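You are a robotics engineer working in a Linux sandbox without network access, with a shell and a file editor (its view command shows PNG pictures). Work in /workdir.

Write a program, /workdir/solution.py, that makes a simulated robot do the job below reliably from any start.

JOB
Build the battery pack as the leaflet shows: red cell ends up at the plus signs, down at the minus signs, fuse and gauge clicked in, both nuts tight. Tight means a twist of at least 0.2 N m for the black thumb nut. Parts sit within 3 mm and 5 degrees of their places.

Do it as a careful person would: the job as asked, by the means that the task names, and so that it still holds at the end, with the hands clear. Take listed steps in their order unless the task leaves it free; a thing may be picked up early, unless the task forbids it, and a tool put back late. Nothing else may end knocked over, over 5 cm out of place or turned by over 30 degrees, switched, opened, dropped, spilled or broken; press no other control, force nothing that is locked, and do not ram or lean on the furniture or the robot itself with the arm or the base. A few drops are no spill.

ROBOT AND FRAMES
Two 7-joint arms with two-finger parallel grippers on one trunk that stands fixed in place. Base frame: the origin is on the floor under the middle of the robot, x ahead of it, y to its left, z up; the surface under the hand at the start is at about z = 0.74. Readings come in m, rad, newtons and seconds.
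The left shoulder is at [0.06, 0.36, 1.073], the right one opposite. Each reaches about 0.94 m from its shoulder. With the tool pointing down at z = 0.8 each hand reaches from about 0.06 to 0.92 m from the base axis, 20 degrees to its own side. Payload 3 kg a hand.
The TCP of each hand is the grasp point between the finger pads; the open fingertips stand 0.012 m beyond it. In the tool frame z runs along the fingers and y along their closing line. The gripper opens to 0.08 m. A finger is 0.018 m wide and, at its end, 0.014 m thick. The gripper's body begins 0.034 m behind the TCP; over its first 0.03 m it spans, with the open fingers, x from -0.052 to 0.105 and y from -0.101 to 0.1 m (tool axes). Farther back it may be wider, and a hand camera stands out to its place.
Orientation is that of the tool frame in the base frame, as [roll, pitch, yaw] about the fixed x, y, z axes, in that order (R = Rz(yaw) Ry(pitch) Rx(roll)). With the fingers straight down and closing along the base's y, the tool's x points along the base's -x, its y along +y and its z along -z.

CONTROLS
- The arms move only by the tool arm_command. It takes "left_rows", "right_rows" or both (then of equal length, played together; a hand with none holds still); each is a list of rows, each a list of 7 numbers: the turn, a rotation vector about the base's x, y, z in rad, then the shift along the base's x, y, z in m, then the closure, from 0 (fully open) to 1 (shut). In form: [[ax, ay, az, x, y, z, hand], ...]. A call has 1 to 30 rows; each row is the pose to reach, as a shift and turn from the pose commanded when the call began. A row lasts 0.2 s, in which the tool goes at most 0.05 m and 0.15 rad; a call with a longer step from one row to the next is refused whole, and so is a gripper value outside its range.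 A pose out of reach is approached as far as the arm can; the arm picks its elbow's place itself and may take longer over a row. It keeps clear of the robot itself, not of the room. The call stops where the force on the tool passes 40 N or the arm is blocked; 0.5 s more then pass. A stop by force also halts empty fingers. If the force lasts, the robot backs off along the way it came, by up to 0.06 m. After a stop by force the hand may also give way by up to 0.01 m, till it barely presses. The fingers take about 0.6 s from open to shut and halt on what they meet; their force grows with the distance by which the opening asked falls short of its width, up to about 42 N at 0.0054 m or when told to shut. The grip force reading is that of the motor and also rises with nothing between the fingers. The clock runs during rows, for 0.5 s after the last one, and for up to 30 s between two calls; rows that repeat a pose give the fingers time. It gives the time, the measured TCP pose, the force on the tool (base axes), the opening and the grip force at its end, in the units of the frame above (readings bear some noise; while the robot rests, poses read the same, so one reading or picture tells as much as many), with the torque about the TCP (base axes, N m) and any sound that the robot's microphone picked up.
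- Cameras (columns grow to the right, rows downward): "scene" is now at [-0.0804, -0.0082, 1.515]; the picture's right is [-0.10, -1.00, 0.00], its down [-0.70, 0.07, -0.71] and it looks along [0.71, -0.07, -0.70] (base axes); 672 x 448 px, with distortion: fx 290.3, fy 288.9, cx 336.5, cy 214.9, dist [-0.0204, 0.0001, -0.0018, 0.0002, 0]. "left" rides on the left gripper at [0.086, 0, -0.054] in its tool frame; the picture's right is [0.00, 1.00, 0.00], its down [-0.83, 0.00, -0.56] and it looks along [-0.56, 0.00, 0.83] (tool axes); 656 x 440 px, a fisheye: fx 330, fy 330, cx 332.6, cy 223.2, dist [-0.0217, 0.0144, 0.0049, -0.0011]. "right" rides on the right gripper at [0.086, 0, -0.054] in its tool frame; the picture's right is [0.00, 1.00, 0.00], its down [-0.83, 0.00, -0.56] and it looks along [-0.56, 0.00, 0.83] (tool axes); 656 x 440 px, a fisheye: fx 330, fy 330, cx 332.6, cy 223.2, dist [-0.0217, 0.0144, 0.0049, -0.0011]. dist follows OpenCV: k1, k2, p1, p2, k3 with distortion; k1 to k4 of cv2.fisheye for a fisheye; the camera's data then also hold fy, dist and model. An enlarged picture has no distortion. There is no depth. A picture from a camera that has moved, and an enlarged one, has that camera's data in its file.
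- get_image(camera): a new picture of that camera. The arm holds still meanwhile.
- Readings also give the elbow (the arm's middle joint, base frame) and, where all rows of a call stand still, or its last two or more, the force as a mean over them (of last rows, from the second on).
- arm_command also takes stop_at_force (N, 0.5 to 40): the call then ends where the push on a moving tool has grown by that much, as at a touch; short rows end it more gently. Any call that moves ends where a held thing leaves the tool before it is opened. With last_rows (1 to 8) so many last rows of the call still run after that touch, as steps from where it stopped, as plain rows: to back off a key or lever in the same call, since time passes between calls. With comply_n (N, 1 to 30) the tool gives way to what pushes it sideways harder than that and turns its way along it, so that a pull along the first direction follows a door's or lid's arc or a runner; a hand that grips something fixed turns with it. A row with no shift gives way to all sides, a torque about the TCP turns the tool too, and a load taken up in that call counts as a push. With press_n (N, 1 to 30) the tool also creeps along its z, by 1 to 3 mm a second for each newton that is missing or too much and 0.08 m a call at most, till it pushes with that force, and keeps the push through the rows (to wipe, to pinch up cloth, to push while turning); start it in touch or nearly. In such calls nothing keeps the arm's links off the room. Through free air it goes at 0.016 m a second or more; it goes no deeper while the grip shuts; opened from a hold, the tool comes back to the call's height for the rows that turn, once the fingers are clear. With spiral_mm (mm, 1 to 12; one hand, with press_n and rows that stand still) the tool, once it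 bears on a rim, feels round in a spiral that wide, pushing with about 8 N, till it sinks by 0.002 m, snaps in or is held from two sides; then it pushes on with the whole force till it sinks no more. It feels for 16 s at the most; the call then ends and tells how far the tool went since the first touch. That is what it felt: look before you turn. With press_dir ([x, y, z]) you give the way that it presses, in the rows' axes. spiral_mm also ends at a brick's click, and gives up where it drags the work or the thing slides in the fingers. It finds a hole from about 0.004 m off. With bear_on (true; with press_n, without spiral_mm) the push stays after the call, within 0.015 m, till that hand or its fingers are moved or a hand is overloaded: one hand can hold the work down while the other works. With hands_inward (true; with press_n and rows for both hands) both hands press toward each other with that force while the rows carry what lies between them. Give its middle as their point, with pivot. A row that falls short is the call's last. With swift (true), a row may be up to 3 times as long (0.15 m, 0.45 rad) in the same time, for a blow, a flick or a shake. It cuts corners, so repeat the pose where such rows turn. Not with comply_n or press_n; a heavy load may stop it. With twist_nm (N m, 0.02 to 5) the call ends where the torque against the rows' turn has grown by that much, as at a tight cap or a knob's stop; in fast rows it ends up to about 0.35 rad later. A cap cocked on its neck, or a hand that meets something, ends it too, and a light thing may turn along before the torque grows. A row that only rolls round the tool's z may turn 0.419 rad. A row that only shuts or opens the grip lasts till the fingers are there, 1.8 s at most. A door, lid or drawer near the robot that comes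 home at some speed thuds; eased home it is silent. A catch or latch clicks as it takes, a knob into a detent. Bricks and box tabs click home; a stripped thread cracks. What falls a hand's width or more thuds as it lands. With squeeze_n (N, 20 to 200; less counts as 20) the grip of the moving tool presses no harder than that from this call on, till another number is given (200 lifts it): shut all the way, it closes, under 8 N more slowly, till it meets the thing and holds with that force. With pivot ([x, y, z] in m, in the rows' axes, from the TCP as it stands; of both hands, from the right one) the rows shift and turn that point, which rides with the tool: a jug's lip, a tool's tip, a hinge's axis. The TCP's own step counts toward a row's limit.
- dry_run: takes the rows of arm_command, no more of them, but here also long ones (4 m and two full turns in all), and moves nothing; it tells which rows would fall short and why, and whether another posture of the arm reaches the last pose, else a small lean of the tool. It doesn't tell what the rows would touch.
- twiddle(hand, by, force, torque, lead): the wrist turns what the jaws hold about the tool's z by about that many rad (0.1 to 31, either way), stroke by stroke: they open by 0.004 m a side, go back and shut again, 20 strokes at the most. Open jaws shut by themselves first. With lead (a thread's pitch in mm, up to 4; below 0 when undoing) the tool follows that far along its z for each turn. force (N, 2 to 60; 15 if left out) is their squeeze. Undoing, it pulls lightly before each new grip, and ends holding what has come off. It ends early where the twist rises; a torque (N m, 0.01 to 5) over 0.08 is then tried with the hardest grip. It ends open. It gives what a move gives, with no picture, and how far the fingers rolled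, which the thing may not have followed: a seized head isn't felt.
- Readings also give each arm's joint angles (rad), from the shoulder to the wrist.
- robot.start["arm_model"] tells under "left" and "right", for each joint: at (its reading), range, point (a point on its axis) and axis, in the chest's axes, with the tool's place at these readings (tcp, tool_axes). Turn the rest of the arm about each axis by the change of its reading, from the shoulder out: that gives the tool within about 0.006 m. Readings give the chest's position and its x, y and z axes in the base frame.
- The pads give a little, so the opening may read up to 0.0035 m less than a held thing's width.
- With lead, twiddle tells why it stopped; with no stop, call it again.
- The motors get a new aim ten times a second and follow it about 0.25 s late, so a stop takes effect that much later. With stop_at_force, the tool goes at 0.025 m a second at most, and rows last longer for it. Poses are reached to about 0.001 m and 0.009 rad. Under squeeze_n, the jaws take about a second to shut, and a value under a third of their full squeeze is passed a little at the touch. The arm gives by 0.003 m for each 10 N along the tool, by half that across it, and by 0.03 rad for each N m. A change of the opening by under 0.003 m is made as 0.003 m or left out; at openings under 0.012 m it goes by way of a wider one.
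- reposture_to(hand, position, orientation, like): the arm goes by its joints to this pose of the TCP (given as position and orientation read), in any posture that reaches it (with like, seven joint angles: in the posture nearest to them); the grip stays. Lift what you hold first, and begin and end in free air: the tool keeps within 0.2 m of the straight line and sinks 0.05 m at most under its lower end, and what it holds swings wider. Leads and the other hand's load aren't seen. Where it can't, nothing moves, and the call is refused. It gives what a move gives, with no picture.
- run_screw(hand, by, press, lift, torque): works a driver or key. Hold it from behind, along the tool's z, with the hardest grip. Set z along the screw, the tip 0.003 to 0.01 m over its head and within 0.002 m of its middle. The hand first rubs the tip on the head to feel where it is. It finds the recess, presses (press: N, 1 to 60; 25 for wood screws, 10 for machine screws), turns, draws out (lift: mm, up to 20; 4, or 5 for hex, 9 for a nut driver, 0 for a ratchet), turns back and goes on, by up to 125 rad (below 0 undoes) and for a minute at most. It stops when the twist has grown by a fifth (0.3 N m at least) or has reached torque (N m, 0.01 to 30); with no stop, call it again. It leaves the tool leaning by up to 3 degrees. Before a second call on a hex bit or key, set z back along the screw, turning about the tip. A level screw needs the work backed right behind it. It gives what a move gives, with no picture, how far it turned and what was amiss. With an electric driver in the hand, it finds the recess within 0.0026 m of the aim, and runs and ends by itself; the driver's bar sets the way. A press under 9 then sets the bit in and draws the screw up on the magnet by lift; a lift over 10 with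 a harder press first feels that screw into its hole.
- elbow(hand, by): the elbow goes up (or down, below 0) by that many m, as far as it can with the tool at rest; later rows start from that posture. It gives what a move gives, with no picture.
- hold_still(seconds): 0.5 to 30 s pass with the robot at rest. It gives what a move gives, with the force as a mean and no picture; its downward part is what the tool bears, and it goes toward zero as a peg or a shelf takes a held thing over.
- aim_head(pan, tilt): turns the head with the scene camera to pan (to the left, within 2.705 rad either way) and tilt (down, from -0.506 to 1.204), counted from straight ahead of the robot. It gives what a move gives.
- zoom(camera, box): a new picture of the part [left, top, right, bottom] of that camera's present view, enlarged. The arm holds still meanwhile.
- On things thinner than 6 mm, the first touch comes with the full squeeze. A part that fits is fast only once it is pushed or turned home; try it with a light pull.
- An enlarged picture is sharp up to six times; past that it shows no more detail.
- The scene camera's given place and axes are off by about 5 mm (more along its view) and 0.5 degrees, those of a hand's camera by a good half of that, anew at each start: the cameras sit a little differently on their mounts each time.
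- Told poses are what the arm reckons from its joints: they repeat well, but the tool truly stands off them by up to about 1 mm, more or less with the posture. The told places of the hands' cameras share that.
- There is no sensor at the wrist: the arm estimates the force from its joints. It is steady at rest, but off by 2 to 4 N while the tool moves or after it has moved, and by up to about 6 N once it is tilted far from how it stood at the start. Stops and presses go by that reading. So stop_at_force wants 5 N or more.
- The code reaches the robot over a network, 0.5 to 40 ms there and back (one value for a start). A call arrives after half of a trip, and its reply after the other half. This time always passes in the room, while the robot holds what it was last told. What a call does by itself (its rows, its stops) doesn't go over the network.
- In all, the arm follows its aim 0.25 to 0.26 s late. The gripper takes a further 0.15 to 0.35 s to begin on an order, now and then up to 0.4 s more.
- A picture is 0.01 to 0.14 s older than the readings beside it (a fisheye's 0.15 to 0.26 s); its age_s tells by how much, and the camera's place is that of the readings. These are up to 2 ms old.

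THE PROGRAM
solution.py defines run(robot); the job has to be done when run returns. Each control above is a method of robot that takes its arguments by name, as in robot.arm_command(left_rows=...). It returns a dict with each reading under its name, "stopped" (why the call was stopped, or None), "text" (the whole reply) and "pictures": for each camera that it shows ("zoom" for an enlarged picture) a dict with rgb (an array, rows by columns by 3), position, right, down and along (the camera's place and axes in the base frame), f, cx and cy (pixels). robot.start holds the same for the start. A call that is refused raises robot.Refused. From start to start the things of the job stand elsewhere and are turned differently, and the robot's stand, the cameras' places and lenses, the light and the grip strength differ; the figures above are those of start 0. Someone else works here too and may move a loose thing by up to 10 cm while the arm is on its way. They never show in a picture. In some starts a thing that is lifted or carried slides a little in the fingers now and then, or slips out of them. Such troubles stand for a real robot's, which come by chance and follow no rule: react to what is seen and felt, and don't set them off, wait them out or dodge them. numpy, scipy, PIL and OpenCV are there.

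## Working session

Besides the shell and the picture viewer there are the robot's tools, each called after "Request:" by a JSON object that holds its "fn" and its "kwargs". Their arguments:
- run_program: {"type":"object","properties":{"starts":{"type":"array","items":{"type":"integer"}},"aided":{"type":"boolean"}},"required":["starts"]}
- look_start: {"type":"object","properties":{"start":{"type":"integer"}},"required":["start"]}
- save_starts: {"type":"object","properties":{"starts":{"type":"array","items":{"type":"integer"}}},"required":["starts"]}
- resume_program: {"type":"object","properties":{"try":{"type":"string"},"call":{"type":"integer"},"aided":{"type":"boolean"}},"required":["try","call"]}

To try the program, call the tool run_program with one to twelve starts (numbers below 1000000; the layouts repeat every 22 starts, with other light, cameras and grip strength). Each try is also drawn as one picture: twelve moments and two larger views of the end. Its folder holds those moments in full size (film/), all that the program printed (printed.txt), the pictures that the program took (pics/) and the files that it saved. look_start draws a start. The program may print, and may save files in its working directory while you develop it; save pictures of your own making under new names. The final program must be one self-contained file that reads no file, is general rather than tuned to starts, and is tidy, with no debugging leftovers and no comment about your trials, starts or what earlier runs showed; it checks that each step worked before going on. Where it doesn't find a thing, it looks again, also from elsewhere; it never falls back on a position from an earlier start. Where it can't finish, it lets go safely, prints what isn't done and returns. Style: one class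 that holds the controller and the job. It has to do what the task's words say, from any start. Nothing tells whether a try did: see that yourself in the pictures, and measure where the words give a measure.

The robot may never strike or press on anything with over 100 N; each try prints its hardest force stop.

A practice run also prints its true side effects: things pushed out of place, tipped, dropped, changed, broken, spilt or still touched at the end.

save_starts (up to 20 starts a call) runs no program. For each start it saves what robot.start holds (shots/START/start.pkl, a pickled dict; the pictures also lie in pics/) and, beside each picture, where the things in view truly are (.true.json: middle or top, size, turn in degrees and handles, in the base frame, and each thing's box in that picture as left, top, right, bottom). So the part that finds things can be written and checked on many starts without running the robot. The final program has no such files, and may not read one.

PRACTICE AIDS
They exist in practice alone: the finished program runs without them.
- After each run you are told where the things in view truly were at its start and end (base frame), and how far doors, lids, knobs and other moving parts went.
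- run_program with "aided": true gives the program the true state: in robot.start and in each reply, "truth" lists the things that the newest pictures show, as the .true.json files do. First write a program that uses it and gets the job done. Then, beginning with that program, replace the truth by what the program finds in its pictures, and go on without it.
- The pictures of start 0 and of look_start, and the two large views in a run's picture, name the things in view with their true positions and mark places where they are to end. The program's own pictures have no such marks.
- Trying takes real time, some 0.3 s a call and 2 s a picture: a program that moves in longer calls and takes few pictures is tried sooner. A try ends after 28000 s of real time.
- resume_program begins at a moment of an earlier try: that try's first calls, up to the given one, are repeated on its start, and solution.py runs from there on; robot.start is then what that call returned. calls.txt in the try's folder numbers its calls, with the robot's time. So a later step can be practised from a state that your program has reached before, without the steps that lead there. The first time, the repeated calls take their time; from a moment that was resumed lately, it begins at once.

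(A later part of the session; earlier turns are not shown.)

```bash
cd /workdir && ls && wc -l src/*.py && cat src/a_head.py src/b_shapes.py
```

```text
__pycache__
bak
build.py
d1.py
d2.py
d3.py
dev_tail.py
dimfit.py
dims.py
drop.py
e1.py
e2.py
e3.py
ed.py
ex.py
full.py
g1.py
lg.py
lo.sh
lv.py
m1.py
m2.py
m3.py
m4.py
mont.py
o1.py
o2.py
o3.py
o4.py
o5.py
o6.py
o7.py
o8.py
off.py
p1.py
p2.py
p3.py
p4.py
p5.py
p6.py
p7.py
pics
q1.py
q2.py
q3.py
q4.py
q5.py
q6.py
q7.py
q8.py
q9.py
runs
s1.py
shots
solution.py
src
st.py
start0
surveys.pkl
t1.py
t11.py
t12.py
t13.py
t2.py
t3.py
t4.py
t5.py
t6.py
t7.py
t8.py
t9.py
tr.py
tri.py
v
vf.py
vl.py
vp.py
vq.py
vu.py
   174 src/a_head.py
   185 src/b_shapes.py
   339 src/c_robot.py
   155 src/d_vision.py
   319 src/e_survey.py
   136 src/f_plan.py
   170 src/g_handle.py
   141 src/h_plug.py
   211 src/i_job.py
     4 src/z_run.py
  1834 total
"""Builds the battery pack of the leaflet with two arms, guided by shape models of its parts."""

from itertools import product

import cv2
import numpy as np
from scipy import ndimage
from scipy.optimize import least_squares
from scipy.spatial import ConvexHull, cKDTree
from scipy.spatial.transform import Rotation

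MM = 1e-3
DEG = np.pi / 180
X, Y, Z = np.eye(3)
DOWN = np.diag([-1.0, 1.0, -1.0])

# An edge is sought where one of these mixes of log(R, G, B) falls from its inside to its outside.
ANY, DARK, LIGHT, GREEN, YELLOW, WARM, BLUE, TEAL, RED = range(9)
MIXES = np.array([[0, 0, 0], [-.33, -.33, -.33], [.33, .33, .33], [-.6, 1, -.4], [.5, .5, -1],
                  [1, 0, -1], [-1, 0, 1], [-1, 1, 0], [1, -1, 0]], np.float32)


def turn(vector):
    return Rotation.from_rotvec(vector).as_matrix()


def turn_of(matrix):
    return Rotation.from_matrix(matrix[..., :3, :3]).as_rotvec()


def pose(position=(0, 0, 0), axes=np.eye(3)):
    """One frame, or many if several positions or axes are given."""
    result = np.zeros(np.broadcast_shapes(np.shape(position)[:-1], np.shape(axes)[:-2]) + (4, 4))
    result[..., :3, :3], result[..., :3, 3], result[..., 3, 3] = axes, position, 1
    return result


def spun(degrees):
    """Frames turned about z."""
    return pose(axes=turn(np.multiply.outer(np.multiply(degrees, DEG), Z)))


def inverse(frame):
    return pose(-frame[:3, :3].T @ frame[:3, 3], frame[:3, :3].T)


def carry(frame, points):
    if frame.ndim == 2:
        return points @ frame[:3, :3].T + frame[:3, 3]
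    return points @ frame[:, :3, :3].transpose(0, 2, 1) + frame[:, None, :3, 3]


def shifted(frame, shift):
    return pose(frame[..., :3, 3] + shift, frame[..., :3, :3])


def nudged(frame, change, about=None):
    """The frame shifted by change[:3] and turned by change[3:], at its own origin or in the frame about."""
    about = pose(frame[:3, 3]) if about is None else about
    return about @ pose(change[:3], turn(change[3:])) @ inverse(about) @ frame


def spreads(values):
    """Shifts in mm and turns in degrees, three of each by turns, in m and rad."""
    return np.multiply(values, np.resize(np.repeat([MM, DEG], 3), len(values)))


def unit(vectors):
    return vectors / (np.linalg.norm(vectors, axis=-1, keepdims=True) + 1e-12)


def oblong(length, width, z, at=(0, 0), radius=0.0):
    """A level rectangle with round corners, counterclockwise, in mm."""
    points = []
    for quarter, corner in enumerate([(1, 1), (-1, 1), (-1, -1), (1, -1)]):
        middle = np.add(at, np.multiply(corner, (length / 2 - radius, width / 2 - radius)))
        for angle in (quarter + np.linspace(0, 1, 4 if radius else 1)) * np.pi / 2:
            points.append([*(middle + radius * np.array([np.cos(angle), np.sin(angle)])), z])
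    return np.array(points)


def circle(diameter, z, at=(0, 0), sides=32):
    angle = np.arange(sides) * 2 * np.pi / sides
    return np.stack([at[0] + diameter / 2 * np.cos(angle), at[1] + diameter / 2 * np.sin(angle),
                     np.full(sides, z)], 1)


def block(length, width, low, high, at=(0, 0), radius=0.0, bevel=0.0):
    inner = (length - 2 * bevel, width - 2 * bevel)
    rings = [oblong(*inner, z, at, radius) for z in (low, high)]
    if bevel:
        rings += [oblong(*size, z, at) for z in (low + bevel, high - bevel)
                  for size in ((length, inner[1]), (inner[0], width))]
    return np.vstack(rings)


def rod(diameter, low, high, at=(0, 0), sides=32):
    return np.vstack([circle(diameter, z, at, sides) for z in (low, high)])


def upright(loop, y):
    """A level loop stood up on the wall at y, facing away from the origin."""
    stood = np.stack([loop[:, 0], np.full(len(loop), y), loop[:, 1]], 1)
    return stood if y < 0 else stood[::-1]


def girth(points):
    return np.median(np.ptp(points, axis=0)) * MM


def shape(solids, marks=(), bands=(), spacing=2.0):
    """A model from convex solids (corners, outline mix, crease mix), flat marks (loop, mix)
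    and the edges of bands round its z axis (loop, the way out of the band, mix)."""
    planes, corners, lines = [], [], []
    for points, rim, crease in solids:
        hull = ConvexHull(points)
        planes.append(np.unique(hull.equations.round(6), axis=0) * [1, 1, 1, MM])
        corners.append(points[hull.vertices] * MM)
        for face, neighbours in enumerate(hull.neighbors):
            for skipped, other in enumerate(neighbours):
                one, two = hull.equations[face, :3], hull.equations[other, :3]
                if other > face and one @ two < 0.9999 and rim is not None:
                    start, end = points[np.delete(hull.simplices[face], skipped)]
                    sharp = crease is not None and one @ two < 0.5
                    lines.append((start, end, one, two, one + two, rim, crease if sharp else -1, girth(points)))
    for loop, mix in marks:
        following = np.roll(loop, -1, axis=0)
        normal = unit(np.cross(loop, following).sum(0))
        lines += [(start, end, normal, normal, np.cross(end - start, normal), -1, mix, girth(loop))
                  for start, end in zip(loop, following)]
    for loop, out, mix in bands:
        for start, end in zip(loop, np.roll(loop, -1, axis=0)):
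            normal = unit((start + end) * [1, 1, 0])
            lines.append((start, end, normal, normal, out, -1, mix, girth(loop)))
    samples = []
    for start, end, *rest in lines:
        length = np.linalg.norm(end - start)
        count = max(1, round(length / spacing))
        samples += [((start + (end - start) * (k + 0.5) / count) * MM, (end - start) / length, *rest,
                     length / count / spacing) for k in range(count)]
    names = ("point", "tangent", "face1", "face2", "out", "rim", "crease", "girth", "weight")
    model = {name: np.array(column) for name, column in zip(names, zip(*samples))}
    return dict(model, planes=planes, corners=corners, extent=np.vstack(corners))


def skin(solids, spacing):
    """Points spread over the surfaces of convex solids (corners in m), their corners among them."""
    points = [np.vstack(solids)]
    for corners in solids:
        for a, b, c in corners[ConvexHull(corners).simplices]:
            count = int(2 * max(np.linalg.norm(side) for side in (b - a, c - a, c - b)) / spacing) + 1
            one, two = (share.ravel() / count for share in np.indices((count + 1, count + 1)))
            points.append((a + one[:, None] * (b - a) + two[:, None] * (c - a))[one + two <= 1.001])
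    points = np.vstack(points)
    first = np.unique(np.floor(points / spacing), axis=0, return_index=True)[1]
    return points[np.union1d(first, np.arange(sum(map(len, solids))))]




def attitude(swing, yaw):
    """Tool axes: straight down with that yaw, then leant by the level rotation vector swing."""
    return turn(swing) @ turn(np.multiply.outer(yaw, Z)) @ DOWN


def swing_and_yaw(tool):
    across = np.cross(-Z, tool[:3, 2])
    swing = unit(across) * np.arctan2(np.linalg.norm(across), -tool[2, 2])
    level = turn(-swing) @ tool[:3, :3] @ DOWN
    return swing, np.arctan2(level[1, 0], level[0, 0])


def wrapped(angle):
    return (angle + np.pi) % (2 * np.pi) - np.pi
# The kit, in mm. In each part's own frame x points right and y back as the leaflet shows it, z up.
POSTS = [(-62, 0), (62, 0)]
PEGS = [(-24, 0), (24, 0)]
PLUS_SLOTS = [(x, y) for x in (-36, 12) for y in (12, -12)]
MINUS_SLOTS = [(x, y) for x in (-12, 36) for y in (12, -12)]
FOAMS = [(x, y) for x in (-173, -227, -281, -335) for y in (-125, -63)]
FOAM_TOP = 22
FUSE_STAND = (165, -36.3, 9.4)
FUSE_SOCKET, GAUGE_SOCKET, SOCKET_TOP = (-34, -10), (34, -11), 10.6
SOCKETS = dict(fuse=FUSE_SOCKET, gauge=GAUGE_SOCKET)
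PINS = [(2.54 * k, 3) for k in range(-3, 4)] + [(-7.62, -3), (-5.08, -3)]
BLADES = [(-4.6, 0), (4.6, 0)]
MAT_TOP = 0.748
WALL = 0.65      # the hands stay within so many m to the right of the holder, as the table ends at a wall
FLIPPED, ON_BACK, ON_FRONT = (pose(axes=turn(X * angle * DEG)) for angle in (180, -90, 90))
FACES = np.array([pose(), FLIPPED, ON_BACK, ON_FRONT, ON_BACK @ spun(90), ON_BACK @ spun(-90)])
SEATS = dict(holder=0, cell=38.4, frame=59.5, link=71, board=80.6, fuse=91.2, gauge=91.2, hood=78.5, nut=110.5)
STEPS = [("holder", "holder", [(0, 0)], pose()),
         ("cells with the red end up", "cell", PLUS_SLOTS, pose()),
         ("cells with the red end down", "cell", MINUS_SLOTS, FLIPPED),
         ("frame", "frame", [(0, 0)], pose()), ("link plates", "link", PEGS, pose()),
         ("board", "board", [(0, 0)], pose()), ("fuse", "fuse", [FUSE_SOCKET], pose()),
         ("gauge", "gauge", [GAUGE_SOCKET], pose()), ("hood", "hood", [(0, 0)], pose()),
         ("thumb nuts", "nut", POSTS, pose())]
THREAD = 6.2     # how far a nut runs down its post, at 1 mm a turn

STROKE = 120     # by how many degrees a nut is turned with one grip
PLAY = 8 * MM    # by how much the jaws open wider than what they take
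HOP = 3.0        # the cost of setting a part down on the way, against those of grips and postures

# The hand, in mm in the tool's frame; a finger as it stands when shut.
CAMERA_AXES = np.array([[0, 1, 0], [-0.83, 0, -0.56], [-0.56, 0, 0.83]])
FINGER = [np.vstack([oblong(13, 14, 12, (0, 7)), block(18, 14, -6, 9.5, (0, 7))]),
          np.vstack([oblong(18, 6, -6, (0, 11)), block(21, 15.5, -37, -27, (0, 18.75))])]
PALM = [np.vstack([oblong(34, 180, -35), oblong(42, 204, -46), oblong(64, 204, -103)]),
        block(20, 30, -78, -44, (-42, 0)), block(24, 22, -21, 1) @ CAMERA_AXES + [86, 0, -54],
        np.vstack([oblong(9, 10, -61, (85, 0)), oblong(9, 10, -84, (28, 0))]),
        rod(100, -160, -103, sides=12), rod(150, -260, -170, sides=12)]


def make_models():
    holder = shape(
        [(block(150, 64, 0, 6, radius=4), None, None), (block(104, 56, 6, 38, radius=5), DARK, ANY),
         (block(16, 15.6, 6, 15.5, (66, -20), bevel=1), YELLOW, None)]
        + [(rod(10.9, 6, 59, at, 24), DARK, ANY) for at in POSTS]
        + [(np.vstack([rod(5.8, 59, 115, at, 24), circle(3, 117, at, 24)]), ANY, None) for at in POSTS],
        [(circle(19, 38, at), DARK) for at in PLUS_SLOTS + MINUS_SLOTS]
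        + [(upright(oblong(17.2, 17.3, 0, (x, 23.8), 2), -28), mix)
           for slots, mix in ((PLUS_SLOTS, RED), (MINUS_SLOTS, LIGHT)) for x, _ in slots[::2]])
    mat = shape([(block(768, 329, -8, 0, (0, -25), 8), None, None)],
                [(oblong(762.7, 323.4, 0, (0, -25), 6), YELLOW), (oblong(757.8, 317.8, 0, (0, -25), 4), BLUE)],
                spacing=10)
    stand = shape([(block(27, 14, -9, 0, radius=0.8), WARM, None)], [(oblong(6.1, 1.7, 0, at), DARK) for at in BLADES],
                  spacing=1)
    rails = shape([(block(30, 16, 0, 9.4, (232, -36)), WARM, None)]
                  + [(block(6.3, 40, 0, 8, (x, -120)), WARM, None) for x in (191, 281)])
    foam = shape([(block(27.8, 27.8, 0, FOAM_TOP, radius=3), WARM, LIGHT)], [(circle(19.5, FOAM_TOP), DARK)],
                 spacing=1.5)
    cell = shape([(np.vstack([rod(18.4, -31.8, 31.3), rod(17, -32.5, 32)]), TEAL, None)],
                 [(circle(15.2, 32), RED), (circle(7.4, 32.05, sides=16), BLUE), (circle(14, -32.5)[::-1], RED)],
                 [(circle(18.41, 26), Z, RED), (circle(18.41, 21), -Z, RED)])
    frame = shape(
        [(block(144, 54, 0, 10, radius=4.7), ANY, LIGHT)] + [(rod(14, 10, 21, at, 24), ANY, None) for at in POSTS]
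        + [(np.vstack([block(7, 7, 10, 17.5, at), oblong(4, 4, 20.2, at)]), ANY, None) for at in PEGS],
        [(circle(19.6, 10, at), ANY) for at in PLUS_SLOTS + MINUS_SLOTS]
        + [(circle(7, 21, at, 16), DARK) for at in POSTS])
    link = shape([(block(43, 43, 0, 1.5, radius=6), WARM, None), (block(18, 18, 1.5, 9.5, radius=2), ANY, ANY)],
                 [(oblong(7.7, 7.7, 9.5), DARK)], spacing=1.5)
    board = shape(
        [(block(140, 50, 0, 1.6, radius=3), GREEN, None), (block(22, 30, 1.6, 14.6), ANY, None),
         (block(24, 11.1, 1.6, SOCKET_TOP, FUSE_SOCKET, 1), DARK, ANY),
         (block(28, 13, 1.6, SOCKET_TOP, GAUGE_SOCKET, 1), DARK, ANY)],
        [(circle(14.1, 1.6, at), WARM) for at in POSTS] + [(circle(6.9, 1.6, at, 16), BLUE) for at in POSTS]
        + [(oblong(5.9, 1.4, SOCKET_TOP, np.add(FUSE_SOCKET, at)), DARK) for at in BLADES]
        + [(oblong(1.4, 1.4, SOCKET_TOP, np.add(GAUGE_SOCKET, at)), DARK) for at in PINS])
    fuse = shape([(block(18.3, 4.5, 0, 10.2, bevel=0.3), BLUE, None),
                  (block(19.3, 5.3, 9.6, 12.4, bevel=0.5), BLUE, None)]
                 + [(block(5.25, 0.7, -7, 0.3, at), ANY, None) for at in BLADES],
                 [(oblong(1.5, 1.6, 12.45, (x, 0)), WARM) for x in (7.2, -7.2)], spacing=0.8)
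    case = np.vstack([oblong(28 - 2 * inset, 12.9 - 2 * inset, z, radius=0.3 if inset else 0.9)
                      for inset, z in ((1.2, 0), (0, 1.2), (0, 11.7), (1.2, 12.9))])
    gauge = shape([(case, DARK, None)] + [(block(0.8, 0.8, -6.9, 0.3, at), ANY, None) for at in PINS],
                  [(oblong(3.9, 8.2, 13.1, (5 * k - 10, 0)), mix)
                   for k, mix in enumerate((RED, WARM, GREEN, GREEN, GREEN))], spacing=1.2)
    hood = shape([(block(148, 58, 0, 32, radius=4), YELLOW, ANY)],
                 [(circle(6.8, 32, at, 16), DARK) for at in POSTS]
                 + [(oblong(55.8, 29.8, 32, (-16, 0)), DARK), (oblong(29.6, 13.7, 32, (34, -11), 1.5), DARK)])
    lobes = circle(1, 0, sides=72) * np.resize(23.5 - 1.2 * np.cos(np.arange(6) * np.pi / 3), (72, 1)) + 16.4 * Z
    knob = carry(spun(15), np.vstack([rod(26, 5.8, 15.4, sides=12), circle(22, 16.3, sides=12)]))
    nut = shape([(knob, DARK, None), (rod(16.5, 0, 5.8), None, None)], [(lobes, ANY)], spacing=1.3)
    lean = turn(X * 62 * DEG).T
    leaflet = shape([(np.vstack([oblong(420, 297, 0, (0, 148.5)) @ lean, oblong(420, 170, -2, (0, 86))]), LIGHT, None)],
                    [(oblong(133, 52.5, 0.1, (127.5, 45.8), 3) @ lean, YELLOW),
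                     (oblong(50, 26.5, 0.1, (113, 44.8)) @ lean, DARK)], spacing=6)
    socket = shape([(block(26, 12, -9, 0), DARK, ANY)], spacing=1.5)
    return dict(leaflet=leaflet, holder=holder, mat=mat, stand=stand, rails=rails, foam=foam, socket=socket, cell=cell,
                frame=frame, link=link, board=board, fuse=fuse, gauge=gauge, hood=hood, nut=nut)


def pinches(point, closing, width, leans, cost=0.0, up=Z, lifts=(0,), rolls=(0,), sides=(1, -1)):
    """Ways to hold a part, as (tool frame in the part's frame, width, cost).

    The pads close along closing, centred over point, their lowest corners level with it or lifts higher."""
    result = []
    for lift, lean, roll, side in product(lifts, leans, rolls, sides):
        along = turn(side * closing * lean * DEG) @ -up
        axes = np.stack([np.cross(side * closing, along), side * closing, along], 1) @ turn(X * roll * DEG)
        pad = np.vstack([oblong(size, width + 4, z - 3) for size, z in ((13, 12), (18, 9.5))]) @ axes.T
        centre = point + up * (lift - (pad @ up).min()) - 3 * axes[:, 2]
        result.append((pose(centre * MM, axes), width * MM,
                       cost + 0.3 * lift + 0.4 * (lean / 30) ** 2 + (roll / 8) ** 2))
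    return result


def snatches(corners, up, low, leans, rolls=(0,), angles=range(0, 180, 15)):
    """Rough ways to hold these corners from any side, good enough to move a part to a better place."""
    result = []
    for angle in angles:
        closing = turn(up * angle * DEG) @ X
        across = np.cross(up, closing)
        reach = corners @ closing
        ends = [(corners[abs(reach - end) < 1.5] @ across).mean() for end in (reach.min(), reach.max())]
        point = closing * (reach.min() + reach.max()) / 2 + across * np.mean(ends) + up * low
        skew = min(abs(ends[0] - ends[1]) / np.ptp(reach), 1)
        result += pinches(point, closing, np.ptp(reach), leans, 3 * skew, up, rolls=rolls)
    return result


def make_kinds(models):
    """For each kind of part: how many there are, its symmetry, the ways it rests, its colours,
    the things that are of a like colour, and its grips."""
    leans = (0, 7, -7, 14, -14, 22, -22, 30, -30, 38, -38, 46, -46)
    steep = (0, 15, -15, 30, -30, 40, -40, 45, -45, 50, -50)
    level, dark = [pose()], (0, -0.5, -0.5)
    darks = ("holder", "board", "hood", "nut", "gauge", "leaflet")
    warms = ("link", "hood", "foam", "stand", "rails", "leaflet")
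    return dict(
        holder=dict(
            count=1, turns=1, rests=level, colours=[(dark, 0.45, 0.3)], like=darks,
            firm=[grip for at in POSTS for grip in pinches((*at, 92), X, 5.8, leans[:7])],
            touch=[grip for closing in spun(np.arange(-40, 41, 10))[:, :3, 1]
                   for grip in pinches((0, 0, 42), closing, 0, leans[:7])]),
        hood=dict(
            count=1, turns=1, rests=level, colours=[((0.5, 0.5, -1), 0.8, 0.4)], like=("link", "leaflet"),
            firm=[grip for x in (0, 20, -20, 38, -38, 55, -55) for grip in pinches((x, 0, 18), Y, 58, leans, abs(x) / 50)]),
        board=dict(
            count=1, turns=1, rests=level, colours=[((-0.6, 1, -0.4), 0.14, 0.25)], like=("cell",),
            firm=pinches((0, 0, 3.5), Y, 30, leans) + pinches((0, 6, 5), X, 22, leans, 2)
            + [grip for x in (30, -30, 50, -50) for grip in pinches((x, 0, -3), Y, 50, leans, 2 + abs(x) / 50)]),
        frame=dict(
            count=1, turns=2, rests=level, colours=[((1, 0, 0), 0.3, 0.35)], like=warms,
            firm=[grip for x in (0, 20, 40, 58) for grip in pinches((x, 0, 2.5), Y, 54, leans, x / 50)]
            + [grip for closing in (X, Y) for grip in pinches((24, 0, 11), closing, 7, leans, 3)]),
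        cell=dict(
            count=8, turns=24, rests=[pose(), FLIPPED], stands=level + list(spun(np.arange(0, 360, 45)) @ ON_BACK),
            nests=[(32.5, pose()), (32.5, FLIPPED)],
            lifts=(22, 25, 29), colours=[((-1, 1, 0), 0.12, 0.1)], like=("cell", "board"),
            firm=[grip for up in (Z, -Z) for lean in leans
                  for grip in pinches(up * (12.5 - abs(lean) / 12), Y, 18.4, [lean], up=up, sides=[1])],
            weak=[grip for z in (15, -15) for grip in pinches((-7, 0, z), Y, 18.4, (38, -38, 45, -45), up=X)],
            rough=[grip for z, skew in product(range(-28, 29, 2), range(-16, 17, 4))
                   for grip in pinches((-6, 0, z), turn(X * skew * DEG) @ Y, 18.4 + abs(skew) / 4,
                                       (0,) if skew else (0, 20, -20), (z / 22) ** 2 + abs(skew) / 8, X)]),
        link=dict(
            count=2, turns=4, rests=level, colours=[((1, 0, -1), 0.6, 0.35)], like=warms,
            firm=pinches((0, 0, 2.7), Y, 18, leans, lifts=(0, 2), sides=[1]),
            rough=snatches(models["link"]["corners"][1] / MM, Z, 2.5, range(-48, 49, 6), (0, 8, -8),
                           range(0, 90, 15))),
        fuse=dict(
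            count=1, turns=2, rests=[ON_FRONT, ON_BACK], colours=[((-1, 0, 1), 0.25, 0.25)], like=("cell",),
            firm=pinches((0, 0, 2.5), Y, 5, leans[:9], sides=[1]),
            weak=pinches(9 * Z - 1.7 * Y, X, 18.6, np.outer((1, -1), (0, 15, 30, 34, 40, 46, 50, 53)).ravel(), up=Y),
            rough=snatches(np.vstack(models["fuse"]["corners"][:2]) / MM, Y, -1.7, leans[5:], angles=range(-45, 46, 15))),
        nut=dict(
            count=2, turns=12, rests=level, lifts=(THREAD,), colours=[(dark, 0.45, 0.5)], like=darks,
            firm=pinches((0, 0, 4), Y, 25.2, leans, sides=[1])),
        gauge=dict(
            count=1, turns=1, rests=[ON_FRONT], stands=[ON_FRONT, ON_BACK], nests=[(FOAM_TOP, pose())],
            colours=[(dark, 0.45, 0.45), ((0.7, 0.3, -1), 0.75, 0.03)], like=darks,
            firm=pinches((0, 0, 3), Y, 13, leans[:9]),
            weak=[grip for up in (Y, -Y) for grip in pinches(13 * Z - 5 * up, X, 28, steep, up=up, lifts=(0, 2, 4))],
            rough=[grip for up in (Y, -Y) for low in (-5, -1)
                   for grip in snatches(models["gauge"]["extent"] / MM, up, low, steep[:7])]))
```

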